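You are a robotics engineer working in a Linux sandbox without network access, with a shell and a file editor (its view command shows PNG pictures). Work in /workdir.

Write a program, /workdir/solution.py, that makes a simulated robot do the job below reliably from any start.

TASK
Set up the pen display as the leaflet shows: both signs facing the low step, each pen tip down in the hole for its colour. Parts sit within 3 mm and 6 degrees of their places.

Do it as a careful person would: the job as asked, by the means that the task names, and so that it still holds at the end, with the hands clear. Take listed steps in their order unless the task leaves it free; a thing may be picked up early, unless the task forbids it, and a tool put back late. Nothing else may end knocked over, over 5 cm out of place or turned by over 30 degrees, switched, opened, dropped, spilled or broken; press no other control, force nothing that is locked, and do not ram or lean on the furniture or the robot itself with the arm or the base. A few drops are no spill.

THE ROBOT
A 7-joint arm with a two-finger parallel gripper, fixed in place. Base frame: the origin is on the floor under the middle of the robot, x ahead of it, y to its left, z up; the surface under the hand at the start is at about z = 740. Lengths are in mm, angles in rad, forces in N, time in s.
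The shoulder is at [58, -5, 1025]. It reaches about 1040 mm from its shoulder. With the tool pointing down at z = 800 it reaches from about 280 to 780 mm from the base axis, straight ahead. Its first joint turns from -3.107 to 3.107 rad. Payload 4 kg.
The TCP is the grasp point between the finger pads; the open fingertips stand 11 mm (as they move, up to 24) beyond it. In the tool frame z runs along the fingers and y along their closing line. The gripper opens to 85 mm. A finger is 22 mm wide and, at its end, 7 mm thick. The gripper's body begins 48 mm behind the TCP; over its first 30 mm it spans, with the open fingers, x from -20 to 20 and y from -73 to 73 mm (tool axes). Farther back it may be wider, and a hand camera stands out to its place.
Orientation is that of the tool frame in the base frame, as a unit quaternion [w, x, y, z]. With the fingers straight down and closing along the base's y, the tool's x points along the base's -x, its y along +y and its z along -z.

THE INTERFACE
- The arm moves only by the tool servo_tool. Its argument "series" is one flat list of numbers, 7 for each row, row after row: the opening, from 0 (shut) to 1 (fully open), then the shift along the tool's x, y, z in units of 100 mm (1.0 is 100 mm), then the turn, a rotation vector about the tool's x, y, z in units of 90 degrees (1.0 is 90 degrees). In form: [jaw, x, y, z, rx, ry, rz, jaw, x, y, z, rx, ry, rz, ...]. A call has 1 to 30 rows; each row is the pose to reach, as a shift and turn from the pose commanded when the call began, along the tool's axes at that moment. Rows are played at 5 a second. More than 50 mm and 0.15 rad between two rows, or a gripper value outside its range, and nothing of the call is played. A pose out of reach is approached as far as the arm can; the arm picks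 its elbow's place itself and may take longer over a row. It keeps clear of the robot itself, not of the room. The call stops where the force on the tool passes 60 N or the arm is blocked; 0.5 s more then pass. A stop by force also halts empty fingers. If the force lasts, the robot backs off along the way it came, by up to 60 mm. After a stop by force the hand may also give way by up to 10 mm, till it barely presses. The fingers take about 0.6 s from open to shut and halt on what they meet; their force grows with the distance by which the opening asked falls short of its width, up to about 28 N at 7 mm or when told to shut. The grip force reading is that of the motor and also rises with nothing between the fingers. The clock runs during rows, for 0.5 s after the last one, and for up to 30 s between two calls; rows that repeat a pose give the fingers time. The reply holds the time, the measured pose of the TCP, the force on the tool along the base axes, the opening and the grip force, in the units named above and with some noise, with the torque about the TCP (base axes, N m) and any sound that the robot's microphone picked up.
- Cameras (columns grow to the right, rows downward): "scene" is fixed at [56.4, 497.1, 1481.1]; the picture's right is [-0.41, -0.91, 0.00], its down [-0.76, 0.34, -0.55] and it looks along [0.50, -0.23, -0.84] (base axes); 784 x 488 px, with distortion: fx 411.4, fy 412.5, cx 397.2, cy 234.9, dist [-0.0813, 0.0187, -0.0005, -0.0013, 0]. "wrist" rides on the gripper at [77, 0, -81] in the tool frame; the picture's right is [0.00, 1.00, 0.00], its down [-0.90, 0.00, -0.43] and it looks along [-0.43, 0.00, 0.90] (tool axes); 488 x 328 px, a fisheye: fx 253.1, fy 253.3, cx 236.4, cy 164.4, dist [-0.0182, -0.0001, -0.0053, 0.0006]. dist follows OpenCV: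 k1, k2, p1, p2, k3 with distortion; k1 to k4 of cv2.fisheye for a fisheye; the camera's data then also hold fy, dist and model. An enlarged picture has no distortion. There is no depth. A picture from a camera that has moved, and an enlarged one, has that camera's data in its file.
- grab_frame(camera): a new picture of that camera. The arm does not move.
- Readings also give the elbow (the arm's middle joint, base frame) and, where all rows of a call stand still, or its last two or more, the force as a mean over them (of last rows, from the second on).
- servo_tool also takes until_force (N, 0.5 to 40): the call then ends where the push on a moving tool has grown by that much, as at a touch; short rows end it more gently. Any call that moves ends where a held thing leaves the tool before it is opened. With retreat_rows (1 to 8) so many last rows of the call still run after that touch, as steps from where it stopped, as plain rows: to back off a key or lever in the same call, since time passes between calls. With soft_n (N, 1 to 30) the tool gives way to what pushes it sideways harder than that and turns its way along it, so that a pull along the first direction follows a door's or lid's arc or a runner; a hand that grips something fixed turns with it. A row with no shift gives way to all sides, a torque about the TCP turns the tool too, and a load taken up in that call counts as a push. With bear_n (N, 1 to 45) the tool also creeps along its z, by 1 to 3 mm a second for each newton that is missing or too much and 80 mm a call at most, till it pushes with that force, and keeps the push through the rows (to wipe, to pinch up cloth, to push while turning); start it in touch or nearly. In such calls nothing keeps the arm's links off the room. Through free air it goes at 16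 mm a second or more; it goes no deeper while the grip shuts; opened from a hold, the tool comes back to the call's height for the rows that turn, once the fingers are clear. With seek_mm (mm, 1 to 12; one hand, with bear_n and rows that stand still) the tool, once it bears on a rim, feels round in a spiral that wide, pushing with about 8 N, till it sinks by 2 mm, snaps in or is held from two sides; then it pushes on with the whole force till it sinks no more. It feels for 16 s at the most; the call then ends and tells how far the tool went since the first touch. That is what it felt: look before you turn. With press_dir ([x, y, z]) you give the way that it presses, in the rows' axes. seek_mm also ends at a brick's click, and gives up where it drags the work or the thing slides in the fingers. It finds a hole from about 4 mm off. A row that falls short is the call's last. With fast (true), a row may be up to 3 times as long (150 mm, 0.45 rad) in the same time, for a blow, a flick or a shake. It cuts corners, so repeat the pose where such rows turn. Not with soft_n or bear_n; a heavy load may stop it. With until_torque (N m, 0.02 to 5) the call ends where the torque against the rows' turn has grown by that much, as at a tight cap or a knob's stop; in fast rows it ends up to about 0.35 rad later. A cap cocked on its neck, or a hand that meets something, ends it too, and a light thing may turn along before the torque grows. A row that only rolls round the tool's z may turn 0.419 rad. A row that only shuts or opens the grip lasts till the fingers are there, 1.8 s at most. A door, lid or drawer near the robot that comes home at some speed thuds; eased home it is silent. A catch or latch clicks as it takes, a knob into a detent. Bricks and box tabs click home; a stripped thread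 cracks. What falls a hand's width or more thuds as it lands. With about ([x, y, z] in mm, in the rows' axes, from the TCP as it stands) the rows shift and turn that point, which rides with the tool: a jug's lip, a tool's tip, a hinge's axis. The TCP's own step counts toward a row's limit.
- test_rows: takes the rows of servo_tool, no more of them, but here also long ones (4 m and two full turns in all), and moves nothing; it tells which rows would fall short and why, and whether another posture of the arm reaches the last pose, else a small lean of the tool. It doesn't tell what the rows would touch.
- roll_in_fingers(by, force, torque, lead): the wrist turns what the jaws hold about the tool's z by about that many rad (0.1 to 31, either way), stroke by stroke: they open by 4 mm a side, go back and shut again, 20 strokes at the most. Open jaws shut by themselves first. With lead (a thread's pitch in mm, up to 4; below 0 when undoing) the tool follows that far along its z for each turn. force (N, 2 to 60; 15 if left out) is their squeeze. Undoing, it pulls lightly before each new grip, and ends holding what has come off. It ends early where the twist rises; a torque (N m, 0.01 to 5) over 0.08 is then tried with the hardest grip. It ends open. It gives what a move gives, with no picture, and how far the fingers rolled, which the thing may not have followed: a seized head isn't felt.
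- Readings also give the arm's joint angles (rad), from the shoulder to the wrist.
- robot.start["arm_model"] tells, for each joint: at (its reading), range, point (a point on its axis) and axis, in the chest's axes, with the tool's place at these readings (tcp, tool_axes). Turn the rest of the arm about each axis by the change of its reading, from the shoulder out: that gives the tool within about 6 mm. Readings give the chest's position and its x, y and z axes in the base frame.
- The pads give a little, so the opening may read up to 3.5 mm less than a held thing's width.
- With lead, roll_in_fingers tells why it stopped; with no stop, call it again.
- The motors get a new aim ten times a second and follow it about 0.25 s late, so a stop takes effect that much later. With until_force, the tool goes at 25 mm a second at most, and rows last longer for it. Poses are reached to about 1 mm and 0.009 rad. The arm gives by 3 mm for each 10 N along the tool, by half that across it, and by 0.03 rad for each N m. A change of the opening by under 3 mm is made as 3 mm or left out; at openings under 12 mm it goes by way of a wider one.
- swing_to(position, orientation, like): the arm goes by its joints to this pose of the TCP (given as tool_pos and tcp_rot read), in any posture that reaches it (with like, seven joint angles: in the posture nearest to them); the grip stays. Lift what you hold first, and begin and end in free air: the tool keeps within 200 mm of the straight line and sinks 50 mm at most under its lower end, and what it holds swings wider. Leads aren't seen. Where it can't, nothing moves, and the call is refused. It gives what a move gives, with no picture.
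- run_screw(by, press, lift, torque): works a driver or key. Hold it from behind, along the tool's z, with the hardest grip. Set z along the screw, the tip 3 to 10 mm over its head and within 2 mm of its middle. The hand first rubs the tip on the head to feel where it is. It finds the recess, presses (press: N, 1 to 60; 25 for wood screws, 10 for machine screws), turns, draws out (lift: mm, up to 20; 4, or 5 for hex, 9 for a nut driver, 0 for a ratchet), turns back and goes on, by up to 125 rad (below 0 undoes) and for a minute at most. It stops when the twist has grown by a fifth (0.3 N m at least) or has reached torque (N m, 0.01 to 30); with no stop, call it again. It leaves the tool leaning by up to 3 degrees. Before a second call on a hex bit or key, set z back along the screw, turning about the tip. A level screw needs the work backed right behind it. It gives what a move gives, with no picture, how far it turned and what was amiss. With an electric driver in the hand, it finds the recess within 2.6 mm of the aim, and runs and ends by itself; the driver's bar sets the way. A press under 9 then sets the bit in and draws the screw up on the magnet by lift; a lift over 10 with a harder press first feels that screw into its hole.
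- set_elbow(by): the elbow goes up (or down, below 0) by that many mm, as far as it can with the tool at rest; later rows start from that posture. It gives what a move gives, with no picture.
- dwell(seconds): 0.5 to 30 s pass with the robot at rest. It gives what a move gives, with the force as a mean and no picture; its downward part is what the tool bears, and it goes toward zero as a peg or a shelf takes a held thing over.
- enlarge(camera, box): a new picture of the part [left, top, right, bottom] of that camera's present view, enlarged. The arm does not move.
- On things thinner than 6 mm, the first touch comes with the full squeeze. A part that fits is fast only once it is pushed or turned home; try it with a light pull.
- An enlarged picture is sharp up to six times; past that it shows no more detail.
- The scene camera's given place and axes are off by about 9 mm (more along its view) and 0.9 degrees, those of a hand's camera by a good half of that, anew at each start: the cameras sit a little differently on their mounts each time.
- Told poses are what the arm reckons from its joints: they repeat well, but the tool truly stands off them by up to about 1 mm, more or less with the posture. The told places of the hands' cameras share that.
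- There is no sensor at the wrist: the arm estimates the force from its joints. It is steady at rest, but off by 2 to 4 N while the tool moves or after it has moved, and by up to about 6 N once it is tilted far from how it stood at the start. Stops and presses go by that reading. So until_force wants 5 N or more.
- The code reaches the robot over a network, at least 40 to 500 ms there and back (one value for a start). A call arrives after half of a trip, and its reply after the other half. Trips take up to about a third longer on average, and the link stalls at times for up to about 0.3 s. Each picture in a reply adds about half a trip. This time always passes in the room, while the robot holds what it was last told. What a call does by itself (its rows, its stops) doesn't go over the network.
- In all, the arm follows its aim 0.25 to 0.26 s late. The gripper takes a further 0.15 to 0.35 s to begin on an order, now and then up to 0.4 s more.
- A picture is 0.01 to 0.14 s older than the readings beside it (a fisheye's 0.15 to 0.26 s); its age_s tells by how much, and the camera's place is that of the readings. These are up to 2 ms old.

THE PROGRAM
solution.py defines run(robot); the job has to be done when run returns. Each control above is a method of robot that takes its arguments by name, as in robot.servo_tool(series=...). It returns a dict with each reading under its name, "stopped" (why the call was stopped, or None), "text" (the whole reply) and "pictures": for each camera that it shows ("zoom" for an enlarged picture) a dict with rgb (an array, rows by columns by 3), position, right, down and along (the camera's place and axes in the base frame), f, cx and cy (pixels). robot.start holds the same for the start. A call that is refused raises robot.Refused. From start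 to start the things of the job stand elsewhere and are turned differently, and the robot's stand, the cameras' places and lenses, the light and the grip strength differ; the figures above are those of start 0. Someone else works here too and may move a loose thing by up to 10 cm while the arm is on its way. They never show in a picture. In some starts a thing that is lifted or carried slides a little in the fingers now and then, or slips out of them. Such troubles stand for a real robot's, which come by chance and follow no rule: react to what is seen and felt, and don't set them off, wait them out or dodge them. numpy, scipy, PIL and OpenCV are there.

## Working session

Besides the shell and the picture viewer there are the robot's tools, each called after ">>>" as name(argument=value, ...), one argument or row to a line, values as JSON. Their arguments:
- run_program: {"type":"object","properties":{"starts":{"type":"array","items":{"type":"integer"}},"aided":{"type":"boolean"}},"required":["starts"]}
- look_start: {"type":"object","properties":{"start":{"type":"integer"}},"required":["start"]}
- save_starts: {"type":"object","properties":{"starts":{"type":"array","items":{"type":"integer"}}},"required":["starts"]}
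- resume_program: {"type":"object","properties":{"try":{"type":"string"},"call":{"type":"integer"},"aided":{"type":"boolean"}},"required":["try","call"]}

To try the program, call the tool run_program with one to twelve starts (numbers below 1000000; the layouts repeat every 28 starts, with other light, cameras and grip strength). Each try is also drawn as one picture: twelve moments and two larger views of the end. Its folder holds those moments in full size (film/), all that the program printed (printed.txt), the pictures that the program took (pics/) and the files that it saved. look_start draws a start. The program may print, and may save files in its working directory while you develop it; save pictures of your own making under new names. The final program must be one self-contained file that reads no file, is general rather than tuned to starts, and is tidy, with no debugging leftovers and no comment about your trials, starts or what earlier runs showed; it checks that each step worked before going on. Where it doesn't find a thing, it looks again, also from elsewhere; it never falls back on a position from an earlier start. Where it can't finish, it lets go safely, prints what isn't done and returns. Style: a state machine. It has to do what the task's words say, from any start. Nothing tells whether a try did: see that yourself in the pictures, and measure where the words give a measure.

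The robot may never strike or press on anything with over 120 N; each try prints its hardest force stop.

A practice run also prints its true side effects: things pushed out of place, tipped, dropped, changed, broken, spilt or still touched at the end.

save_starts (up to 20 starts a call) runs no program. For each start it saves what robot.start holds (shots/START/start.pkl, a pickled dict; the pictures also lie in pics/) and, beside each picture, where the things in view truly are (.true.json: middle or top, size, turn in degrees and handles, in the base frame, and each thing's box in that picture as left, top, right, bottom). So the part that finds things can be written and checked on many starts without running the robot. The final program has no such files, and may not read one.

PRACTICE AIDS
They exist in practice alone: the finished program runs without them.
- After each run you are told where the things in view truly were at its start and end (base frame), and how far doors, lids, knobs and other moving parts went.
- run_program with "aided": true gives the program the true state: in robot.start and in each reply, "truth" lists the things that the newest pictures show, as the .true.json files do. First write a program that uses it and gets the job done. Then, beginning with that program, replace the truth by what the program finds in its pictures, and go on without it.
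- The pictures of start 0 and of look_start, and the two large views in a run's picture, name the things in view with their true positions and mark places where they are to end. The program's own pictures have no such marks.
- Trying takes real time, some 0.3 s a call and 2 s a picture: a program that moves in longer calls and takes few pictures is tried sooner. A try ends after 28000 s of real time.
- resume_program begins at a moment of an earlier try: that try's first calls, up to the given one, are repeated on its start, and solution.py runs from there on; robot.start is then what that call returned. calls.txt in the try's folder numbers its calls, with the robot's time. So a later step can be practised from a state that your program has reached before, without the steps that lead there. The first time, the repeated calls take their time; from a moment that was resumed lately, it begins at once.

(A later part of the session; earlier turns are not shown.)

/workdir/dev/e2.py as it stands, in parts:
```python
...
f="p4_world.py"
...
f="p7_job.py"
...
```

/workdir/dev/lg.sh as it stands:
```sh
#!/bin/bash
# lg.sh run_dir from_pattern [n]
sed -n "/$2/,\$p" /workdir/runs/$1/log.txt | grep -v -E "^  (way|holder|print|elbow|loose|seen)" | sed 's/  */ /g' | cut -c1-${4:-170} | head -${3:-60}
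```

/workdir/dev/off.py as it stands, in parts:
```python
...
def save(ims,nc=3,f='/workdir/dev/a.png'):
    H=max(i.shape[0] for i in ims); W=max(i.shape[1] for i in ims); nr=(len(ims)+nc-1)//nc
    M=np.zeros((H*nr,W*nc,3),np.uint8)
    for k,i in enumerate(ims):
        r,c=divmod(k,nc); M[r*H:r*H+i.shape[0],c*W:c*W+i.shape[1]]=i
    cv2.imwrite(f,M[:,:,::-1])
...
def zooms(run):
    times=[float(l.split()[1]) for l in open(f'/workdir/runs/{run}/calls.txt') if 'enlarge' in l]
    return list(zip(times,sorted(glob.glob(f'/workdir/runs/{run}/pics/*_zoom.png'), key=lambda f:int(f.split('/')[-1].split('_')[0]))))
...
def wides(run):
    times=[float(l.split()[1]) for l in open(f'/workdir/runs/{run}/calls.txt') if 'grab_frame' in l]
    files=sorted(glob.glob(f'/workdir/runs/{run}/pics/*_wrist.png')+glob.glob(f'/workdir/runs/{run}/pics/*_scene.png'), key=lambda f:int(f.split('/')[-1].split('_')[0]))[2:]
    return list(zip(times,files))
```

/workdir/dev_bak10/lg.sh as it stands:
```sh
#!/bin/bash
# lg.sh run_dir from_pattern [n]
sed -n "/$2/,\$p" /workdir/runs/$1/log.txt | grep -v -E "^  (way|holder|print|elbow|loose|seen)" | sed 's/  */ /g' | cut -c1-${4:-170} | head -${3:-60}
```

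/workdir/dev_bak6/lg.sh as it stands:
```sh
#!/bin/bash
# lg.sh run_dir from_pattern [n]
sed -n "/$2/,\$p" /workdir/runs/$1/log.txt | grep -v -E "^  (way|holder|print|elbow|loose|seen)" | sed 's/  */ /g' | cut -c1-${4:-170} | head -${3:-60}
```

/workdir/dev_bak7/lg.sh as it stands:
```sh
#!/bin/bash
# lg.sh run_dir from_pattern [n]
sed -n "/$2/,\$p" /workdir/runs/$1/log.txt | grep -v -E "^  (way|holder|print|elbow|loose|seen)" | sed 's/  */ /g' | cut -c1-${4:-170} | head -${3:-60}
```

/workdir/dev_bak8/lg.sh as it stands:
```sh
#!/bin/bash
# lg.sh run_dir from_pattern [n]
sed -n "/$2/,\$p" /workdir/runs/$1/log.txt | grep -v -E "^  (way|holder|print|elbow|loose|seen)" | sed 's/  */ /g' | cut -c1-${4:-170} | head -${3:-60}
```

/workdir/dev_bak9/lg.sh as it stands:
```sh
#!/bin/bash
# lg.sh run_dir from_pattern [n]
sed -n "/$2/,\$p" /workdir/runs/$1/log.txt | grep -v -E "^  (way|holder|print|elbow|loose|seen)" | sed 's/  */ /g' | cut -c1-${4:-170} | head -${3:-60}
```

>>> run_program(
  starts=[1003,1012,1013,1014,1015,1016,1017,1018,1019,1020,1021,1022],
  aided=true,
)

```text
start 1003: the program ran to its end; ended at 727 s after 327 calls; force stops 0; side effects: none; picture: runs/055_start1003/film.png
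truly, at the start (base frame, mm): resin base middle [432.0, 329.0, 752.0], turned -132.0 degrees; stepped side middle [238.0, 635.0, 846.0], turned -47.0 degrees; stepped side middle [289.0, 580.0, 846.0], turned -47.0 degrees; riser block middle [382.0, 514.0, 777.0], turned 143.0 degrees; pen rail middle [168.0, 469.0, 770.0], turned -47.0 degrees; pen rail middle [210.0, 507.0, 770.0], turned -47.0 degrees; header sign middle [740.0, 261.0, 775.0], turned -49.0 degrees; price sign middle [691.0, 218.0, 766.0], turned -49.0 degrees; green click pen middle [624.0, 81.0, 830.0], turned -49.0 degrees; blue click pen middle [630.0, 166.0, 830.0], turned -49.0 degrees; purple click pen middle [546.0, 169.0, 830.0], turned -49.0 degrees; red click pen middle [671.0, 118.0, 830.0], turned -49.0 degrees; gold click pen middle [590.0, 211.0, 830.0], turned -49.0 degrees; pink click pen middle [585.0, 126.0, 830.0], turned -49.0 degrees; pen and sign board middle [661.0, 192.0, 769.0], turned -49.0 degrees
truly, at the end (base frame, mm): resin base middle [432.0, 329.0, 752.0], turned -132.0 degrees; stepped side middle [382.0, 273.0, 852.0], turned -132.0 degrees; stepped side middle [483.0, 384.0, 852.0], turned -132.0 degrees; riser block middle [450.0, 313.0, 777.0], turned 47.0 degrees; pen rail middle [416.0, 344.0, 816.0], turned -132.0 degrees; pen rail middle [449.0, 314.0, 848.0], turned -132.0 degrees; header sign middle [474.0, 291.0, 953.0], turned -132.0 degrees; price sign middle [393.0, 366.0, 784.0], turned -132.0 degrees; green click pen middle [478.0, 343.0, 862.0], turned 47.0 degrees; blue click pen middle [450.0, 313.0, 862.0], turned 48.0 degrees; purple click pen middle [423.0, 283.0, 862.0], turned 47.0 degrees; red click pen middle [445.0, 374.0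, 830.0], turned 48.0 degrees; gold click pen middle [415.0, 345.0, 830.0], turned 48.0 degrees; pink click pen middle [387.0, 314.0, 830.0], turned 47.0 degrees; pen and sign board middle [661.0, 191.0, 769.0], turned -49.0 degrees
The pen display is set up.
VERDICT ok t 726

start 1012: the program ran to its end; ended at 774 s after 343 calls; force stops 0; side effects: none; picture: runs/055_start1012/film.png
truly, at the start (base frame, mm): resin base middle [508.0, 13.0, 752.0], turned -97.0 degrees; stepped side middle [556.0, 379.0, 846.0], turned -107.0 degrees; stepped side middle [534.0, 307.0, 846.0], turned -107.0 degrees; riser block middle [510.0, 235.0, 777.0], turned 12.0 degrees; pen rail middle [377.0, 355.0, 770.0], turned -107.0 degrees; pen rail middle [432.0, 338.0, 770.0], turned -107.0 degrees; header sign middle [564.0, -253.0, 775.0], turned -87.0 degrees; price sign middle [499.0, -256.0, 766.0], turned -87.0 degrees; green click pen middle [362.0, -323.0, 830.0], turned -87.0 degrees; blue click pen middle [418.0, -260.0, 830.0], turned -87.0 degrees; purple click pen middle [354.0, -206.0, 830.0], turned -87.0 degrees; red click pen middle [421.0, -322.0, 830.0], turned -87.0 degrees; gold click pen middle [415.0, -200.0, 830.0], turned -87.0 degrees; pink click pen middle [358.0, -263.0, 830.0], turned -87.0 degrees; pen and sign board middle [459.0, -259.0, 769.0], turned -87.0 degrees; pen display leaflet middle [773.0, -65.0, 873.0], turned -90.0 degrees
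truly, at the end (base frame, mm): resin base middle [508.0, 13.0, 752.0], turned -97.0 degrees; stepped side middle [500.0, -62.0, 852.0], turned -97.0 degrees; stepped side middle [518.0, 87.0, 852.0], turned -97.0 degrees; riser block middle [531.0, 10.0, 777.0], turned 83.0 degrees; pen rail middle [487.0, 15.0, 816.0], turned -97.0 degrees; pen rail middle [533.0, 10.0, 848.0], turned -97.0 degrees; header sign middle [565.0, 6.0, 953.0], turned -96.0 degrees; price sign middle [455.0, 19.0, 784.0], turned -97.0 degrees; green click pen middle [539.0, 51.0, 862.0], turned 173.0 degrees; blue click pen middle [534.0, 11.0, 862.0], turned 83.0 degrees; purple click pen middle [529.0, -31.0, 862.0], turned 83.0 degrees; red click pen middle [493.0, 55.0, 830.0], turned 84.0 degrees; gold click pen middle [488.0, 17.0, 830.0], turned 83.0 degrees; pink click pen middle [483.0, -23.0, 830.0], turned 83.0 degrees; pen display leaflet middle [773.0, -65.0, 873.0], turned -90.0 degrees; pen and sign board middle [459.0, -259.0, 769.0], turned -87.0 degrees
The pen display is set up.
VERDICT ok t 773

start 1013: the program ran to its end; ended at 721 s after 335 calls; force stops 0; side effects: none; picture: runs/055_start1013/film.png
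truly, at the start (base frame, mm): resin base middle [359.0, 425.0, 752.0], turned 88.0 degrees; stepped side middle [85.0, 668.0, 846.0], turned -41.0 degrees; stepped side middle [141.0, 619.0, 846.0], turned -41.0 degrees; riser block middle [197.0, 576.0, 777.0], turned 49.0 degrees; pen rail middle [34.0, 494.0, 770.0], turned -41.0 degrees; pen rail middle [72.0, 538.0, 770.0], turned -41.0 degrees; header sign middle [601.0, 276.0, 775.0], turned -45.0 degrees; price sign middle [555.0, 230.0, 766.0], turned -45.0 degrees; green click pen middle [497.0, 89.0, 830.0], turned -45.0 degrees; blue click pen middle [497.0, 174.0, 830.0], turned -45.0 degrees; purple click pen middle [414.0, 172.0, 830.0], turned -45.0 degrees; red click pen middle [541.0, 129.0, 830.0], turned -45.0 degrees; gold click pen middle [455.0, 216.0, 830.0], turned -45.0 degrees; pink click pen middle [455.0, 131.0, 830.0], turned -45.0 degrees; pen and sign board middle [527.0, 202.0, 769.0], turned -45.0 degrees
truly, at the end (base frame, mm): resin base middle [359.0, 425.0, 752.0], turned 88.0 degrees; stepped side middle [360.0, 500.0, 852.0], turned 88.0 degrees; stepped side middle [356.0, 350.0, 852.0], turned 88.0 degrees; riser block middle [335.0, 426.0, 777.0], turned 88.0 degrees; pen rail middle [381.0, 424.0, 816.0], turned -91.0 degrees; pen rail middle [335.0, 425.0, 848.0], turned -91.0 degrees; header sign middle [302.0, 426.0, 953.0], turned 89.0 degrees; price sign middle [413.0, 423.0, 784.0], turned 89.0 degrees; green click pen middle [332.0, 385.0, 862.0], turned -93.0 degrees; blue click pen middle [333.0, 424.0, 862.0], turned -91.0 degrees; purple click pen middle [334.0, 466.0, 862.0], turned -92.0 degrees; red click pen middle [378.0, 383.0, 830.0], turned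 -92.0 degrees; gold click pen middle [379.0, 423.0, 830.0], turned -92.0 degrees; pink click pen middle [380.0, 463.0, 830.0], turned -91.0 degrees; pen display leaflet middle [576.0, 591.0, 873.0], turned -42.0 degrees; pen and sign board middle [527.0, 201.0, 769.0], turned -45.0 degrees
The pen display is set up.
VERDICT ok t 720

start 1014: the program ran to its end; ended at 735 s after 334 calls; force stops 0; side effects: none; picture: runs/055_start1014/film.png
truly, at the start (base frame, mm): resin base middle [451.0, 375.0, 752.0], turned 139.0 degrees; stepped side middle [185.0, 641.0, 846.0], turned -37.0 degrees; stepped side middle [245.0, 596.0, 846.0], turned -37.0 degrees; riser block middle [310.0, 531.0, 777.0], turned 7.0 degrees; pen rail middle [145.0, 465.0, 770.0], turned -37.0 degrees; pen rail middle [180.0, 511.0, 770.0], turned -37.0 degrees; header sign middle [707.0, 240.0, 775.0], turned -45.0 degrees; price sign middle [661.0, 194.0, 766.0], turned -45.0 degrees; green click pen middle [603.0, 54.0, 830.0], turned -45.0 degrees; blue click pen middle [603.0, 138.0, 830.0], turned -45.0 degrees; purple click pen middle [520.0, 136.0, 830.0], turned -45.0 degrees; red click pen middle [647.0, 94.0, 830.0], turned -45.0 degrees; gold click pen middle [561.0, 181.0, 830.0], turned -45.0 degrees; pink click pen middle [561.0, 96.0, 830.0], turned -45.0 degrees; stand parts board middle [211.0, 551.0, 753.0], turned -37.0 degrees
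truly, at the end (base frame, mm): resin base middle [451.0, 375.0, 752.0], turned 139.0 degrees; stepped side middle [394.0, 424.0, 852.0], turned 139.0 degrees; stepped side middle [507.0, 325.0, 852.0], turned 139.0 degrees; riser block middle [435.0, 357.0, 777.0], turned -42.0 degrees; pen rail middle [465.0, 392.0, 816.0], turned 139.0 degrees; pen rail middle [435.0, 357.0, 848.0], turned 139.0 degrees; header sign middle [413.0, 332.0, 953.0], turned 139.0 degrees; price sign middle [486.0, 416.0, 784.0], turned 139.0 degrees; green click pen middle [466.0, 328.0, 862.0], turned -41.0 degrees; blue click pen middle [436.0, 355.0, 862.0], turned -41.0 degrees; purple click pen middle [404.0, 382.0, 862.0], turned -41.0 degrees; red click pen middle [496.0, 366.0, 830.0], turned -41.0 degrees; gold click pen middle [465.0, 390.0, 830.0], turned -42.0 degrees; pink click pen middle [435.0, 416.0, 830.0], turned -41.0 degrees; pen display leaflet middle [642.0, 573.0, 873.0], turned -52.0 degrees; pen and sign board middle [633.0, 166.0, 769.0], turned -45.0 degrees
The pen display is set up.
VERDICT ok t 734

start 1015: the program ran to its end; ended at 788 s after 335 calls; force stops 0; side effects: none; picture: runs/055_start1015/film.png
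truly, at the start (base frame, mm): resin base middle [362.0, 298.0, 752.0], turned 161.0 degrees; stepped side middle [188.0, 619.0, 846.0], turned -45.0 degrees; stepped side middle [241.0, 566.0, 846.0], turned -45.0 degrees; riser block middle [293.0, 520.0, 777.0], turned 45.0 degrees; pen rail middle [125.0, 450.0, 770.0], turned -45.0 degrees; pen rail middle [165.0, 491.0, 770.0], turned -45.0 degrees; header sign middle [684.0, 209.0, 775.0], turned -49.0 degrees; price sign middle [635.0, 166.0, 766.0], turned -49.0 degrees; green click pen middle [568.0, 29.0, 830.0], turned -49.0 degrees; blue click pen middle [574.0, 114.0, 830.0], turned -49.0 degrees; purple click pen middle [490.0, 117.0, 830.0], turned -49.0 degrees; red click pen middle [615.0, 66.0, 830.0], turned -49.0 degrees; gold click pen middle [534.0, 159.0, 830.0], turned -49.0 degrees; pink click pen middle [529.0, 74.0, 830.0], turned -49.0 degrees; stand parts board middle [202.0, 527.0, 753.0], turned -45.0 degrees
truly, at the end (base frame, mm): resin base middle [362.0, 298.0, 752.0], turned 161.0 degrees; stepped side middle [291.0, 321.0, 852.0], turned 161.0 degrees; stepped side middle [433.0, 272.0, 852.0], turned 161.0 degrees; riser block middle [355.0, 275.0, 777.0], turned -19.0 degrees; pen rail middle [369.0, 318.0, 816.0], turned 161.0 degrees; pen rail middle [354.0, 274.0, 848.0], turned 161.0 degrees; header sign middle [344.0, 243.0, 953.0], turned 161.0 degrees; price sign middle [380.0, 348.0, 784.0], turned 161.0 degrees; green click pen middle [393.0, 259.0, 862.0], turned -19.0 degrees; blue click pen middle [355.0, 272.0, 862.0], turned -19.0 degrees; purple click pen middle [317.0, 286.0, 862.0], turned -19.0 degrees; red click pen middle [406.0, 304.0, 830.0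], turned -19.0 degrees; gold click pen middle [368.0, 317.0, 830.0], turned -19.0 degrees; pink click pen middle [332.0, 329.0, 830.0], turned -19.0 degrees; stand parts board middle [202.0, 527.0, 753.0], turned -45.0 degrees
The pen display is set up.
VERDICT ['green pen 3.4mm 3deg', 'blue pen 3.4mm 3deg'] t 787

start 1016: the program ran to its end; ended at 710 s after 331 calls; force stops 0; side effects: none; picture: runs/055_start1016/film.png
truly, at the start (base frame, mm): resin base middle [475.0, 106.0, 752.0], turned -96.0 degrees; stepped side middle [538.0, 444.0, 846.0], turned -93.0 degrees; stepped side middle [534.0, 369.0, 846.0], turned -93.0 degrees; riser block middle [535.0, 299.0, 777.0], turned -3.0 degrees; pen rail middle [370.0, 376.0, 770.0], turned -93.0 degrees; pen rail middle [427.0, 374.0, 770.0], turned -93.0 degrees; header sign middle [570.0, -180.0, 775.0], turned -90.0 degrees; price sign middle [505.0, -180.0, 766.0], turned -90.0 degrees; green click pen middle [365.0, -239.0, 830.0], turned -90.0 degrees; blue click pen middle [425.0, -179.0, 830.0], turned -90.0 degrees; purple click pen middle [364.0, -121.0, 830.0], turned -90.0 degrees; red click pen middle [424.0, -241.0, 830.0], turned -90.0 degrees; gold click pen middle [425.0, -119.0, 830.0], turned -90.0 degrees; pink click pen middle [365.0, -179.0, 830.0], turned -90.0 degrees; pen and sign board middle [465.0, -180.0, 769.0], turned -90.0 degrees; pen display leaflet middle [791.0, 56.0, 873.0], turned -74.0 degrees
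truly, at the end (base frame, mm): resin base middle [475.0, 106.0, 752.0], turned -96.0 degrees; stepped side middle [468.0, 32.0, 852.0], turned -96.0 degrees; stepped side middle [485.0, 181.0, 852.0], turned -96.0 degrees; riser block middle [499.0, 104.0, 777.0], turned 84.0 degrees; pen rail middle [454.0, 109.0, 816.0], turned -96.0 degrees; pen rail middle [499.0, 104.0, 848.0], turned -96.0 degrees; header sign middle [532.0, 100.0, 953.0], turned -96.0 degrees; price sign middle [422.0, 112.0, 784.0], turned -96.0 degrees; green click pen middle [502.0, 144.0, 862.0], turned 84.0 degrees; blue click pen middle [498.0, 104.0, 862.0], turned 84.0 degrees; purple click pen middle [494.0, 64.0, 862.0], turned 84.0 degrees; red click pen middle [457.0, 150.0, 830.0], turned 84.0 degrees; gold click pen middle [453.0, 109.0, 830.0], turned 83.0 degrees; pink click pen middle [448.0, 70.0, 830.0], turned 84.0 degrees; pen display leaflet middle [791.0, 56.0, 873.0], turned -74.0 degrees; stand parts board middle [478.0, 371.0, 753.0], turned -93.0 degrees
The pen display is set up.
VERDICT ok t 710

start 1017: the program ran to its end; ended at 883 s after 427 calls; force stops 0; side effects: none; picture: runs/055_start1017/film.png
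truly, at the start (base frame, mm): resin base middle [355.0, 366.0, 752.0], turned 18.0 degrees; stepped side middle [133.0, 646.0, 846.0], turned -48.0 degrees; stepped side middle [183.0, 590.0, 846.0], turned -48.0 degrees; riser block middle [233.0, 540.0, 777.0], turned 42.0 degrees; pen rail middle [61.0, 481.0, 770.0], turned -48.0 degrees; pen rail middle [103.0, 519.0, 770.0], turned -48.0 degrees; header sign middle [645.0, 243.0, 775.0], turned -46.0 degrees; price sign middle [598.0, 199.0, 766.0], turned -46.0 degrees; green click pen middle [537.0, 59.0, 830.0], turned -46.0 degrees; blue click pen middle [539.0, 144.0, 830.0], turned -46.0 degrees; purple click pen middle [456.0, 143.0, 830.0], turned -46.0 degrees; red click pen middle [582.0, 98.0, 830.0], turned -46.0 degrees; gold click pen middle [498.0, 187.0, 830.0], turned -46.0 degrees; pink click pen middle [496.0, 102.0, 830.0], turned -46.0 degrees; pen and sign board middle [569.0, 171.0, 769.0], turned -46.0 degrees
truly, at the end (base frame, mm): resin base middle [355.0, 366.0, 752.0], turned 18.0 degrees; stepped side middle [426.0, 390.0, 852.0], turned 18.0 degrees; stepped side middle [283.0, 344.0, 852.0], turned 18.0 degrees; riser block middle [347.0, 389.0, 777.0], turned 18.0 degrees; pen rail middle [361.0, 345.0, 816.0], turned -162.0 degrees; pen rail middle [347.0, 388.0, 848.0], turned -162.0 degrees; header sign middle [338.0, 421.0, 953.0], turned 17.0 degrees; price sign middle [371.0, 314.0, 784.0], turned 18.0 degrees; green click pen middle [310.0, 375.0, 862.0], turned -162.0 degrees; blue click pen middle [347.0, 390.0, 862.0], turned -163.0 degrees; purple click pen middle [385.0, 402.0, 862.0], turned -163.0 degrees; red click pen middle [323.0, 335.0, 830.0],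 turned -162.0 degrees; gold click pen middle [361.0, 347.0, 830.0], turned -162.0 degrees; pink click pen middle [398.0, 358.0, 830.0], turned -163.0 degrees; pen display leaflet middle [641.0, 548.0, 873.0], turned -32.0 degrees; stand parts board middle [141.0, 553.0, 753.0], turned -48.0 degrees
The pen display is set up.
VERDICT ok t 883

start 1018: the program ran to its end; ended at 2131 s after 758 calls; force stops 0; side effects: none; picture: runs/055_start1018/film.png
truly, at the start (base frame, mm): resin base middle [254.0, 414.0, 752.0], turned 10.0 degrees; stepped side middle [89.0, 745.0, 846.0], turned -50.0 degrees; stepped side middle [137.0, 687.0, 846.0], turned -50.0 degrees; riser block middle [185.0, 636.0, 777.0], turned 40.0 degrees; pen rail middle [12.0, 582.0, 770.0], turned -50.0 degrees; pen rail middle [55.0, 618.0, 770.0], turned -50.0 degrees; header sign middle [562.0, 305.0, 775.0], turned -49.0 degrees; price sign middle [513.0, 262.0, 766.0], turned -49.0 degrees; green click pen middle [445.0, 126.0, 830.0], turned -49.0 degrees; blue click pen middle [451.0, 211.0, 830.0], turned -49.0 degrees; purple click pen middle [368.0, 214.0, 830.0], turned -49.0 degrees; red click pen middle [492.0, 163.0, 830.0], turned -49.0 degrees; gold click pen middle [412.0, 256.0, 830.0], turned -49.0 degrees; pink click pen middle [406.0, 171.0, 830.0], turned -49.0 degrees; pen and sign board middle [483.0, 236.0, 769.0], turned -49.0 degrees; pen display leaflet middle [502.0, 636.0, 873.0], turned -42.0 degrees
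truly, at the end (base frame, mm): resin base middle [254.0, 414.0, 752.0], turned 10.0 degrees; stepped side middle [328.0, 428.0, 852.0], turned 10.0 degrees; stepped side middle [180.0, 403.0, 852.0], turned 10.0 degrees; riser block middle [250.0, 438.0, 777.0], turned 10.0 degrees; pen rail middle [258.0, 393.0, 816.0], turned -170.0 degrees; pen rail middle [250.0, 438.0, 848.0], turned -170.0 degrees; header sign middle [145.0, 674.0, 837.0], turned 130.0 degrees; price sign middle [263.0, 361.0, 784.0], turned 10.0 degrees; green click pen middle [211.0, 433.0, 862.0], turned -170.0 degrees; blue click pen middle [248.0, 440.0, 862.0], turned -171.0 degrees; purple click pen middle [289.0, 446.0, 862.0], turned -171.0 degrees; red click pen middle [217.0, 388.0, 830.0], turned -170.0 degrees; gold click pen middle [258.0, 394.0, 830.0], turned -170.0 degrees; pink click pen middle [297.0, 401.0, 830.0], turned -171.0 degrees; pen display leaflet middle [502.0, 636.0, 873.0], turned -42.0 degrees; stand parts board middle [95.0, 651.0, 753.0], turned -50.0 degrees
carry header sign: the fingers are empty
take header sign: the fingers are empty
carry header sign: the fingers are empty
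follow_holder header sign: the fingers are empty
drag header sign: it is not under the fingers
put_back header sign: the fingers are empty
Not done: header sign
VERDICT ['header sign BACKWARDS', 'header sign 254.8mm 90deg'] t 2131

start 1019: the program ran to its end; ended at 822 s after 342 calls; force stops 0; side effects: none; picture: runs/055_start1019/film.png
truly, at the start (base frame, mm): resin base middle [401.0, 333.0, 752.0], turned -23.0 degrees; stepped side middle [233.0, 665.0, 846.0], turned -46.0 degrees; stepped side middle [284.0, 611.0, 846.0], turned -46.0 degrees; riser block middle [336.0, 563.0, 777.0], turned 44.0 degrees; pen rail middle [166.0, 498.0, 770.0], turned -46.0 degrees; pen rail middle [207.0, 537.0, 770.0], turned -46.0 degrees; header sign middle [718.0, 248.0, 775.0], turned -46.0 degrees; price sign middle [672.0, 203.0, 766.0], turned -46.0 degrees; green click pen middle [612.0, 63.0, 830.0], turned -46.0 degrees; blue click pen middle [613.0, 148.0, 830.0], turned -46.0 degrees; purple click pen middle [529.0, 147.0, 830.0], turned -46.0 degrees; red click pen middle [656.0, 103.0, 830.0], turned -46.0 degrees; gold click pen middle [571.0, 191.0, 830.0], turned -46.0 degrees; pink click pen middle [570.0, 106.0, 830.0], turned -46.0 degrees; pen and sign board middle [643.0, 175.0, 769.0], turned -46.0 degrees
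truly, at the end (base frame, mm): resin base middle [401.0, 333.0, 752.0], turned -23.0 degrees; stepped side middle [470.0, 305.0, 852.0], turned -23.0 degrees; stepped side middle [332.0, 362.0, 852.0], turned -22.0 degrees; riser block middle [410.0, 355.0, 777.0], turned -23.0 degrees; pen rail middle [392.0, 312.0, 816.0], turned 157.0 degrees; pen rail middle [410.0, 355.0, 848.0], turned 158.0 degrees; header sign middle [423.0, 386.0, 953.0], turned -23.0 degrees; price sign middle [380.0, 283.0, 784.0], turned -23.0 degrees; green click pen middle [373.0, 368.0, 862.0], turned 157.0 degrees; blue click pen middle [409.0, 357.0, 862.0], turned 157.0 degrees; purple click pen middle [447.0, 338.0, 862.0], turned 158.0 degrees; red click pen middle [355.0, 326.0, 830.0], turned 157.0 degrees; gold click pen middle [392.0, 310.0, 830.0], turned 157.0 degrees; pink click pen middle [431.0, 297.0, 830.0], turned 157.0 degrees
The pen display is set up.
VERDICT ok t 822

start 1020: the program ran to its end; ended at 793 s after 328 calls; force stops 0; side effects: none; picture: runs/055_start1020/film.png
truly, at the start (base frame, mm): resin base middle [364.0, 321.0, 752.0], turned 79.0 degrees; stepped side middle [190.0, 633.0, 846.0], turned -45.0 degrees; stepped side middle [243.0, 580.0, 846.0], turned -45.0 degrees; riser block middle [295.0, 533.0, 777.0], turned 45.0 degrees; pen rail middle [126.0, 465.0, 770.0], turned -45.0 degrees; pen rail middle [167.0, 505.0, 770.0], turned -45.0 degrees; header sign middle [657.0, 210.0, 775.0], turned -48.0 degrees; price sign middle [608.0, 166.0, 766.0], turned -48.0 degrees; green click pen middle [543.0, 29.0, 830.0], turned -48.0 degrees; blue click pen middle [548.0, 113.0, 830.0], turned -48.0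 degrees; purple click pen middle [464.0, 116.0, 830.0], turned -48.0 degrees; red click pen middle [589.0, 66.0, 830.0], turned -48.0 degrees; gold click pen middle [508.0, 158.0, 830.0], turned -48.0 degrees; pink click pen middle [503.0, 74.0, 830.0], turned -48.0 degrees; pen display leaflet middle [607.0, 520.0, 873.0], turned -40.0 degrees; stand parts board middle [203.0, 540.0, 753.0], turned -45.0 degrees
truly, at the end (base frame, mm): resin base middle [364.0, 321.0, 752.0], turned 79.0 degrees; stepped side middle [377.0, 395.0, 852.0], turned 79.0 degrees; stepped side middle [349.0, 248.0, 852.0], turned 79.0 degrees; riser block middle [340.0, 326.0, 777.0], turned 79.0 degrees; pen rail middle [385.0, 318.0, 816.0], turned -101.0 degrees; pen rail middle [341.0, 326.0, 848.0], turned -101.0 degrees; header sign middle [309.0, 333.0, 953.0], turned 79.0 degrees; price sign middle [417.0, 312.0, 784.0], turned 79.0 degrees; green click pen middle [332.0, 288.0, 862.0], turned -101.0 degrees; blue click pen middle [339.0, 327.0, 862.0], turned -101.0 degrees; purple click pen middle [350.0, 365.0, 862.0], turned -101.0 degrees; red click pen middle [379.0, 279.0, 830.0], turned -101.0 degrees; gold click pen middle [387.0, 319.0, 830.0], turned -101.0 degrees; pink click pen middle [394.0, 358.0, 830.0], turned -101.0 degrees; pen display leaflet middle [607.0, 520.0, 873.0], turned -40.0 degrees; pen and sign board middle [579.0, 140.0, 769.0], turned -48.0 degrees
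The pen display is set up.
VERDICT ok t 792

start 1021: the program ran to its end; ended at 726 s after 331 calls; force stops 0; side effects: none; picture: runs/055_start1021/film.png
truly, at the start (base frame, mm): resin base middle [458.0, 382.0, 752.0], turned 75.0 degrees; stepped side middle [258.0, 694.0, 846.0], turned -44.0 degrees; stepped side middle [311.0, 641.0, 846.0], turned -44.0 degrees; riser block middle [364.0, 595.0, 777.0], turned 46.0 degrees; pen rail middle [197.0, 524.0, 770.0], turned -44.0 degrees; pen rail middle [237.0, 565.0, 770.0], turned -44.0 degrees; header sign middle [758.0, 278.0, 775.0], turned -47.0 degrees; price sign middle [711.0, 234.0, 766.0], turned -47.0 degrees; green click pen middle [649.0, 95.0, 830.0], turned -47.0 degrees; blue click pen middle [651.0, 180.0, 830.0], turned -47.0 degrees; purple click pen middle [568.0, 180.0, 830.0], turned -47.0 degrees; red click pen middle [694.0, 134.0, 830.0], turned -47.0 degrees; gold click pen middle [610.0, 224.0, 830.0], turned -47.0 degrees; pink click pen middle [608.0, 139.0, 830.0], turned -47.0 degrees; stand parts board middle [272.0, 601.0, 753.0], turned -44.0 degrees
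truly, at the end (base frame, mm): resin base middle [458.0, 382.0, 752.0], turned 75.0 degrees; stepped side middle [476.0, 455.0, 852.0], turned 75.0 degrees; stepped side middle [437.0, 310.0, 852.0], turned 75.0 degrees; riser block middle [435.0, 388.0, 777.0], turned 75.0 degrees; pen rail middle [478.0, 376.0, 816.0], turned -105.0 degrees; pen rail middle [434.0, 389.0, 848.0], turned -105.0 degrees; header sign middle [402.0, 397.0, 953.0], turned 75.0 degrees; price sign middle [509.0, 368.0, 784.0], turned 75.0 degrees; green click pen middle [424.0, 350.0, 862.0], turned -106.0 degrees; blue click pen middle [435.0, 387.0, 862.0], turned -106.0 degrees; purple click pen middle [444.0, 429.0, 862.0], turned -105.0 degrees; red click pen middle [467.0, 339.0, 830.0], turned -107.0 degrees; gold click pen middle [476.0, 375.0, 830.0], turned -106.0 degrees; pink click pen middle [488.0, 416.0, 830.0], turned -106.0 degrees; pen display leaflet middle [658.0, 668.0, 873.0], turned -36.0 degrees; pen and sign board middle [682.0, 207.0, 769.0], turned -47.0 degrees
The pen display is set up.
VERDICT ['gold pen 3.4mm 2deg'] t 726

start 1022: the program ran to its end; ended at 684 s after 327 calls; force stops 0; side effects: none; picture: runs/055_start1022/film.png
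truly, at the start (base frame, mm): resin base middle [454.0, 455.0, 752.0], turned -127.0 degrees; stepped side middle [211.0, 776.0, 846.0], turned -44.0 degrees; stepped side middle [265.0, 724.0, 846.0], turned -44.0 degrees; riser block middle [322.0, 602.0, 775.0], turned -40.0 degrees; pen rail middle [151.0, 606.0, 770.0], turned -44.0 degrees; pen rail middle [190.0, 647.0, 770.0], turned -44.0 degrees; header sign middle [703.0, 301.0, 775.0], turned -45.0 degrees; price sign middle [656.0, 255.0, 766.0], turned -45.0 degrees; green click pen middle [597.0, 115.0, 830.0], turned -45.0 degrees; blue click pen middle [598.0, 200.0, 830.0], turned -45.0 degrees; purple click pen middle [514.0, 198.0, 830.0], turned -45.0 degrees; red click pen middle [641.0, 155.0, 830.0], turned -45.0 degrees; gold click pen middle [556.0, 242.0, 830.0], turned -45.0 degrees; pink click pen middle [555.0, 158.0, 830.0], turned -45.0 degrees; pen and sign board middle [628.0, 227.0, 769.0], turned -45.0 degrees
truly, at the end (base frame, mm): resin base middle [454.0, 455.0, 752.0], turned -127.0 degrees; stepped side middle [410.0, 395.0, 852.0], turned -127.0 degrees; stepped side middle [500.0, 515.0, 852.0], turned -127.0 degrees; riser block middle [473.0, 441.0, 777.0], turned -127.0 degrees; pen rail middle [437.0, 468.0, 816.0], turned -127.0 degrees; pen rail middle [474.0, 441.0, 848.0], turned -127.0 degrees; header sign middle [499.0, 421.0, 953.0], turned -127.0 degrees; price sign middle [411.0, 488.0, 784.0], turned -127.0 degrees; green click pen middle [496.0, 473.0, 862.0], turned 53.0 degrees; blue click pen middle [475.0, 441.0, 862.0], turned 53.0 degrees; purple click pen middle [450.0, 408.0, 862.0], turned 53.0 degrees; red click pen middle [462.0, 499.0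, 830.0], turned 52.0 degrees; gold click pen middle [438.0, 468.0, 830.0], turned 53.0 degrees; pink click pen middle [414.0, 437.0, 830.0], turned 53.0 degrees; pen display leaflet middle [675.0, 629.0, 873.0], turned -51.0 degrees; pen and sign board middle [627.0, 227.0, 769.0], turned -45.0 degrees
The pen display is set up.
VERDICT ok t 684
```

```bash
cd /workdir/dev && ./lg.sh 055_start1018 "take header sign" 330 135 | grep -v -E "rock\?|lifted|guesses" | sed 's/ J \[.*//' | head -210
```

```text
[402] take header sign
 grip 4.1 [0.5 1.8 2.9] [-0.376 0.348 -0.165 0.002 -0.001 -0.001]
[409] carry header sign
TROUBLE the fingers are empty 411.1 0.0 stopped in row 6: the held thing left the tool; the commanded pose is now the measured one
[411] recover header sign
[415] survey header sign
[428] choose header sign
[428] search header sign
 examine [577.987 312.008 759.751 1.445 -0.728 -0.728] 0.81 444 True 0.0
 examine [577.992 312.017 759.751 1.445 -0.728 -0.728] 0.81 443 True 0.0
 examine [537.838 282.246 758.631 0.813 1.615 1.695] 0.66 357 True -1.1
[474] choose header sign
[474] approach header sign
 plan parts board [ 0. 79.5 81. 1.209 1.209 -1.209] grasp [-11.147 19.362 25. -0.828 1.67 -1.67 ] 20.8
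 part [ 0.378 0.062 -0.71 0.003 0. -0. ] 1.0 155
[497] take header sign
 touch [ 0.177 0.151 -0.809] [0.3 2.3 1.4]
 grip 49.9 [-0.5 1.9 3.1] [-0.371 0.512 -0.982 -0.001 0.001 -0. ]
TROUBLE the fingers are empty 506.6 38.9 stopped in row 6: the held thing left the tool; the commanded pose is now the measured one
[507] recover header sign
[514] survey header sign
[531] choose header sign
[531] search header sign
 examine [578.027 312.604 759.828 1.446 -0.727 -0.727] 0.95 594 True 0.0
 examine [578.019 312.609 759.828 1.446 -0.727 -0.727] 0.96 595 True 0.0
 examine [537.772 282.738 759.828 0.836 1.662 1.662] 0.73 453 True 0.0
[577] choose header sign
[577] approach header sign
 plan parts board [ 0. 79.5 81. 1.209 1.209 -1.209] grasp [-8.796 20.973 25. -0.646 1.829 -1.829] 20.8
 part [ 0.308 0.012 -0.417 0.001 0. -0.001] 0.97 172
[598] take header sign
 touch [-0.018 -0.121 -1.191] [0.4 2.5 3.9]
 grip 49.9 [1.5 3.4 4.2] [-0.183 0.412 -0.891 -0. 0.004 0. ]
[608] carry header sign
TROUBLE the fingers are empty 611.6 0.0 stopped in row 12: the held thing left the tool; the commanded pose is now the measured one
[612] recover header sign
[615] survey header sign
[630] choose header sign
[630] search header sign
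 examine [585.223 322.691 759.41 1.465 -0.671 -0.671] 0.82 465 True 0.0
 examine [585.304 322.747 759.41 1.465 -0.671 -0.671] 0.84 506 True 0.0
 examine [547.339 290.021 759.41 0.784 1.711 1.711] 0.64 353 True 0.0
[676] choose header sign
[676] approach header sign
 plan parts board [ 0. 79.5 81. 1.209 1.209 -1.209] grasp [-8.796 20.973 25. -0.646 1.829 -1.829] 20.8
 part [ 0.385 0.263 -0.744 0.003 0. -0.001] 0.97 171
[696] take header sign
 touch [ 0.695 0.076 -1.077] [1.1 3. 1.9]
 grip 49.9 [1.7 2.9 3.5] [-0.793 1.481 -0.797 -0.003 -0. 0.002]
[708] carry header sign
 part [ 6.041 -0.469 0.254 0. -0.004 0.008] 0.79 184
[718] follow_holder header sign
TROUBLE the fingers are empty 723.6 29.6 stopped in row 18: the held thing left the tool; the commanded pose is now the measured one
[724] recover header sign
[727] survey header sign
[742] choose header sign
[742] search header sign
 examine [-75.805 830.98 742. 1.562 -0.193 -0.193] 0.82 434 True 0.0
 examine [-75.806 830.98 742. 1.562 -0.193 -0.193] 0.82 434 True 0.0
 examine [-87.981 782.477 742. 0.258 2.091 2.091] 0.64 345 True 0.0
[791] choose header sign
[791] drag header sign
 drag [-80.178 813.518 768.702 -2.255 -1.76 -0.457] [ -7.288 -29.101 -0. ]
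[819] locate header sign
 examine [-78.486 828.078 750.669 1.702 -0.138 -0.265] 0.45 282 False -6.5
 examine [-81.781 802.28 742. 1.56 -0.221 -0.221] 0.14 75 True 0.0
 examine [-88.171 779.82 742. 0.271 2.083 2.083] 0.65 355 True 0.0
[831] search header sign
 examine [-75.494 828.392 742. 1.561 -0.203 -0.203] 0.83 438 True 0.0
 examine [-75.495 828.389 742. 1.561 -0.203 -0.203] 0.83 438 True 0.0
 examine [-88.253 780.057 742. 0.271 2.084 2.084] 0.64 342 True 0.0
[889] choose header sign
[889] drag header sign
 drag [-77.051 808.669 768.702 -2.268 -1.746 -0.46 ] [-25.93 -15.088 0. ]
[914] locate header sign
 examine [-105.119 832.668 742. 1.561 -0.203 -0.203] 0.5 265 True 0.0
 examine [-99.369 826.646 746.122 1.572 -0.117 -0.212] 0.31 163 True -1.7
 examine [-117.718 784.331 742. 0.27 2.084 2.084] 0.52 281 True 0.0
[926] search header sign
 examine [-82.955 826.743 742. 1.561 -0.202 -0.202] 0.82 435 True 0.0
 examine [-82.955 826.744 742. 1.561 -0.202 -0.202] 0.82 435 True 0.0
 examine [-95.678 778.399 742. 0.27 2.084 2.084] 0.64 344 True 0.0
[981] choose header sign
[981] drag header sign
 drag [-87.535 809.334 768.702 -2.266 -1.747 -0.459] [-11.449 -43.519 -0. ]
[1006] locate header sign
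 examine [-96.652 771.126 741.07 1.526 -0.189 -0.203] 0.36 210 False -5.1
 examine [-97.115 771.287 740.297 1.541 -0.181 -0.212] 0.34 201 True -3.3
 examine [-109.163 722.75 742.957 0.273 2.13 2.052] 0.41 242 False -5.4
[1018] search header sign
 examine [-85.208 819.768 742. 1.562 -0.197 -0.197] 0.83 436 True 0.0
 examine [-85.205 819.767 742. 1.562 -0.197 -0.197] 0.83 436 True 0.0
 examine [-97.648 771.346 742. 0.264 2.088 2.088] 0.64 343 True 0.0
[1072] choose header sign
[1072] drag header sign
 drag [-86.624 800.034 768.702 -2.261 -1.754 -0.458] [-51.644 -30.544 0. ]
[1099] locate header sign
 examine [-139.07 780.361 742. 1.562 -0.196 -0.196] 0.29 178 True 0.0
 examine [-139.277 780.411 742. 1.562 -0.196 -0.196] 0.29 178 True 0.0
 examine [-151.554 731.943 742. 0.263 2.088 2.088] 0.31 189 True 0.0
[1111] search header sign
 examine [-90.749 820.596 742. 1.562 -0.197 -0.197] 0.82 438 True 0.0
 examine [-90.751 820.597 742. 1.562 -0.197 -0.197] 0.82 439 True 0.0
 examine [-103.269 772.191 742. 0.263 2.088 2.088] 0.63 337 True 0.0
[1168] choose header sign
[1168] drag header sign
 drag [-92.148 800.863 768.702 -2.26 -1.755 -0.458] [-68.82 -40.79 -0. ]
TROUBLE it is not under the fingers 1191.1 35.7 None
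[1191] recover header sign
[1199] survey header sign
[1215] locate header sign
 examine [-91.26 820.885 742. 1.562 -0.197 -0.197] 0.77 408 True 0.0
 examine [-91.215 820.873 742. 1.562 -0.197 -0.197] 0.76 403 True 0.0
 examine [-103.477 772.387 742. 0.264 2.088 2.088] 0.58 310 True 0.0
[1228] choose header sign
[1228] drag header sign
 drag [-92.677 801.152 768.702 -2.261 -1.753 -0.458] [-120.509 -71.258 0. ]
[1266] locate header sign
 examine [-205.216 747.385 742.001 1.538 -0.373 -0.373] 0.04 24 True 0.0
 examine [-206.795 749.462 742.041 1.545 -0.307 -0.397] 0.04 26 False -5.3
 examine [-228.577 704.218 742.465 0.514 1.989 1.998] 0.05 32 False -5.3
[1278] search header sign
 examine [-91.708 822.004 742. 1.562 -0.196 -0.196] 0.83 439 True 0.0
 examine [-91.709 822.006 742. 1.562 -0.196 -0.196] 0.83 439 True 0.0
 examine [-104.088 773.557 742. 0.262 2.089 2.089] 0.64 344 True 0.0
[1334] choose header sign
[1334] drag header sign
 drag [-96.161 804.562 768.702 -2.259 -1.755 -0.458] [ -3.958 -15.503 0. ]
[1359] locate header sign
 examine [-95.904 808.804 742. 1.563 -0.185 -0.185] 0.82 435 True 0.0
 examine [-95.901 808.805 742. 1.563 -0.185 -0.185] 0.82 437 True 0.0
 examine [-107.596 760.185 742. 0.248 2.096 2.096] 0.65 349 True 0.0
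[1372] choose header sign
[1372] approach header sign
 plan parts board [17.324 79.324 2. 1.482 -0.614 -0.614] grasp [66.147 19.362 25. -0.828 -1.67 1.67 ] 53.9
 part [-0.394 0.076 0.303 -0.003 0.001 -0.002] 0.97 172
[1388] take header sign
 touch [ 0.688 0.556 -0.773] [-2.5 0.6 3.9]
 grip 49.9 [-2.8 1.9 4.8] [-0.345 1.08 -1.334 -0.003 0.006 -0.002]
[1400] carry header sign
 part [ 0.729 -3.541 0.296 -0.001 0.001 0.056] 0.99 158
[1419] insert header sign
 down [ 0.411 -0.341 -0.178 0.002 0.001 -0.001] [-4.537 -3.124 6.2 ]
 part [ 0.313 0.366 -0.072 -0.001 -0.003 0. ] 0.97 156
[1422] release header sign
[1426] locate header sign
 examine [164.89 687.747 760.1 1.162 -1.28 -1.28 ] 0.94 579 True 0.0
 examine [164.89 687.747 760.1 1.162 -1.28 -1.28 ] 0.94 581 True 0.0
 examine [115.174 692.56 760.1 1.253 1.138 1.138] 0.76 472 True 0.0
[1446] choose header sign
[1446] approach header sign
 plan parts board [-17.324 79.324 2. 1.482 0.614 0.614] grasp [-0. 18.502 25. 0. -2.221 2.221] 35.3
 part [ 0.27 -0.284 -0.326 -0. -0.001 0.001] 1.0 211
[1456] take header sign
 grip 49.9 [-2.4 -0.2 8.7] [ 1.22 -1.942 -0.878 -0. 0.004 -0.007]
[1466] carry header sign
 part [-1.905 -0.207 0.395 -0.001 0.002 -0.002] 0.95 104
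[1477] insert header sign
[1477] follow_holder header sign
 spot parts board [ 93.303 651.298 757.587 -0. 0. -0.879] 0.96 154
[1485] rethink header sign
[1485] carry header sign
 part [-0.452 -0.26 0.03 0. -0.001 -0.001] 0.95 105
[1500] insert header sign
 down [-0.331 -0.065 -0.575 -0.003 0. -0.003] [-2.407 -0.088 4.4 ]
 part [ 0.245 0.185 -0.234 0.001 -0.001 0.001] 0.97 114
[1503] release header sign
[1507] locate header sign
 examine [143.506 715.568 759.665 1.57 -0.075 -0.075] 0.92 522 True 0.0
 examine [143.51 715.573 759.665 1.57 -0.075 -0.075] 0.91 520 True 0.0
 examine [138.776 665.807 759.665 0.103 2.173 2.173] 0.72 406 True 0.0
[1520] choose header sign
[1520] approach header sign
 plan parts board [ 0. 79.5 81. 1.209 1.209 -1.209] grasp [-8.483 21.077 25. -0.623 1.847 -1.847] 20.8
 part [ 0.76 0.419 -0.399 0.003 0. -0. ] 0.97 174
[1529] take header sign
 touch [-0.589 -0.043 -1.387] [-0.1 3.6 0.8]
 grip 49.9 [0.1 1.9 1.8] [-0.005 0.719 -0.764 0.002 0.001 -0.002]
[1541] carry header sign
 part [-0.172 -0.38 0.247 -0.001 -0.001 0. ] 0.91 209
[1551] follow_holder header sign
 spot parts board [ 6.082 614.067 758.004 -0. 0. -2.39 ] 0.8 48
 spot parts board [239.338 455.592 757.869 0. 0. 0.163] 0.87 144
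[1569] rethink header sign
[1569] put_back header sign
TROUBLE the fingers are empty 1585.0 39.1 stopped in row 10: the held thing left the tool; the commanded pose is now the measured one
[1585] recover header sign
[1590] survey header sign
 spot parts board [288.163 500.129 757.979 -0. -0. -0.733] 0.44 130
 spot parts board [ 93.374 651.516 757.354 -0. -0.001 -0.88 ] 0.86 387
[1613] choose header sign
[1613] search header sign
 examine [144.422 720.148 759.354 1.569 -0.095 -0.095] 0.86 533 True 0.0
 examine [144.44 720.122 759.354 1.569 -0.095 -0.095] 0.86 534 True 0.0
 examine [138.341 670.541 759.354 0.131 2.159 2.159] 0.67 413 True 0.0
[1664] choose header sign
[1664] approach header sign
 plan parts board [ 0. 79.5 81. 1.209 1.209 -1.209] grasp [-8.483 21.077 25. -0.623 1.847 -1.847] 20.8
 part [ 0.815 0.481 -0.672 0.003 0.001 -0. ] 0.98 176
[1674] take header sign
 touch [-0.206 0.268 -1.245] [-0.2 4.1 2.2]
 grip 49.9 [-0.2 2.2 2.7] [-0.607 0.478 -0.737 0.003 0.002 0. ]
[1685] carry header sign
 part [ 0.448 -0.006 0.27 -0.001 0.002 0.001] 0.9 207
[1695] follow_holder header sign
 spot parts board [ 38.942 613.164 757.994 0. -0. 2.349] 0.84 49
 spot parts board [239.991 455.566 757.942 0. 0. 0.163] 0.84 145
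[1715] rethink header sign
[1715] put_back header sign
[1741] survey header sign
```

```bash
cd /workdir/dev && grep -B2 -A3 "follow_holder" ../runs/055_start1018/log.txt | sed 's/  */ /g' | cut -c1-140 | head -50; echo; grep -c follow_holder ../runs/0[45]*_start*/log.txt | grep -v ":0"; ./lg.sh 055_start1018 "^\[1741\]" 200 135 | grep -v -E "rock\?|lifted|guesses|examine" | sed 's/ J \[.*//' | head -48; cat > t22.py <<'E'
from off import *
run='055_start1018'
Z=zooms(run); Wd=wides(run)
ims=[cv2.resize(cv2.imread(f)[:,:,::-1],(420,300)) for t,f in Z+Wd if 716<t<719 or 1550<t<1552 or 1552<t<1570 or 1476<t<1478]
print([(t,f[-14:]) for t,f in Z+Wd if 716<t<719 or 1550<t<1570 or 1476<t<1478])
save(ims)
E
python3 t22.py
```

```text
 part [ 6.041 -0.469 0.254 0. -0.004 0.008] 0.79 184
 holder parts board [ 0.069 -0.687 0.547 -0. 0. 0. ] 0.56 63
[718] follow_holder header sign J [ 1. 0.8 -0.2 1.4 -1. 0.8 1.8]
 way 30.0 level 1079
TROUBLE the fingers are empty 723.6 29.6 stopped in row 18: the held thing left the tool; the commanded pose is now the measured one
[724] recover header sign J [ 1.6 0.9 0.2 0.4 -0.2 1.8 1.2]
--
[1477] insert header sign J [ 1.3 1.2 -0.5 0.6 0.4 1.4 1.4]
 holder parts board [-0.223 -0.106 0.442 0. 0. -0.001] 0.54 42
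[1477] follow_holder header sign J [ 1.3 1.2 -0.5 0.6 0.4 1.4 1.4]
 way 30.0 level 1079
 spot parts board [ 93.303 651.298 757.587 -0. 0. -0.879] 0.96 154
[1485] rethink header sign J [ 1.5 0.9 -0.4 0.3 0.4 1.8 1.1]
--
 part [-0.172 -0.38 0.247 -0.001 -0.001 0. ] 0.91 209
 holder parts board [ 0.122 -0.56 0.415 -0. 0. 0.003] 0.5 53
[1551] follow_holder header sign J [ 0.7 0.9 -0.8 1.4 -0.4 0.6 1.5]
 way 30.0 level 1079
 spot parts board [ 6.082 614.067 758.004 -0. 0. -2.39 ] 0.8 48
 way 30.0 level 1079
--
 part [ 0.448 -0.006 0.27 -0.001 0.002 0.001] 0.9 207
 holder parts board [ 0.362 -0.862 0.736 -0. 0. 0.002] 0.49 52
[1695] follow_holder header sign J [ 0.8 0.8 -0.5 1.4 -0.8 0.7 1.7]
 way 30.0 level 1079
 spot parts board [ 38.942 613.164 757.994 0. -0. 2.349] 0.84 49
 way 30.0 level 1079

../runs/046_start235/log.txt:5
../runs/046_start237/log.txt:20
../runs/049_start237/log.txt:1
../runs/055_start1018/log.txt:4
[1741] survey header sign
 spot parts board [288.324 500.184 757.954 -0. -0. -0.733] 0.47 140
 spot parts board [ 93.807 651.743 757.245 -0. -0.001 -0.88 ] 0.88 393
[1768] locate header sign
[1785] choose header sign
[1785] approach header sign
 plan parts board [ 0. 79.5 81. 1.209 1.209 -1.209] grasp [-8.483 21.077 25. -0.623 1.847 -1.847] 20.8
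 part [ 0.622 -0.161 -0.028 0.001 0. -0. ] 0.97 179
[1798] take header sign
 touch [ 0.11 0.605 -0.436] [-1.5 1.9 2. ]
 grip 49.9 [-1.6 1.9 2.7] [-1.036 0.826 -1.175 -0.001 0.004 -0.001]
[1810] carry header sign
 part [ 0.149 0.707 0.246 -0.001 -0.002 -0.002] 0.9 206
[1826] insert header sign
 down [ 0.69 0.039 0.036 -0.003 -0.002 -0.002] [-2.454 -1.862 4.7 ]
 part [ 0.267 0.075 0.179 0. -0.001 0.001] 0.89 179
[1830] release header sign
[1834] locate header sign
[1849] choose header sign
[1849] approach green pen
 plan base [-40. 24. 25.5 0. 0. 3.142] grasp [ 0. 0. 134. 2.221 2.221 0. ] 0.4
 part [ 1.555 0.764 0.848 0.02 -0.028 -0. ] 0.83 87
[1866] take green pen
 grip 11.3 [1.9 3.1 3.3] [ 0.059 -0.134 -0.215 -0.003 -0.003 -0. ]
[1874] carry green pen
[1885] insert green pen
 down [-0.976 0.361 2.14 0. 0. 0.001] [1.061 1.55 2.5 ]
[1891] release green pen
[1895] check_pen green pen
 stands [(0.9, 75), (0.91, 75)] 4.2
[1901] choose green pen
[1901] approach blue pen
 plan base [ 0. 24. 25.5 0. 0. 3.142] grasp [ 0. 0. 134. 2.221 2.221 0. ] 0.4
 part [-2.821 -1.842 -2.381 0.03 0.004 0. ] 0.95 97
[1908] take blue pen
 grip 11.3 [-1.1 2.8 3.3] [ 0.774 0.469 -0.31 0. -0. -0. ]
[1916] carry blue pen
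[1927] insert blue pen
 down [-1.597 -0.775 2.167 -0.001 0.007 -0.004] [1.012 2.469 2.9 ]
[1933] release blue pen
[1937] check_pen blue pen
 stands [(1.01, 82), (0.97, 75)] 4.5
[1943] choose blue pen
[1943] approach purple pen
 plan base [40. 24. 25.5 0. 0. 3.142] grasp [ 0. 0. 134. 2.221 2.221 0. ] 0.4
 part [ 0.415 -0.822 0.208 0.028 0.019 0. ] 0.79 82
[1950] take purple pen
 grip 11.3 [-0.1 1.5 1.6] [-0.178 0.428 -0.279 -0.002 -0.001 -0.001]
[(718.5, 's/311_zoom.png'), (1477.1, 's/529_zoom.png'), (1551.0, 's/562_zoom.png'), (1551.4, 's/563_zoom.png'), (1557.8, '/566_wrist.png'), (1569.4, '/570_wrist.png')]
```

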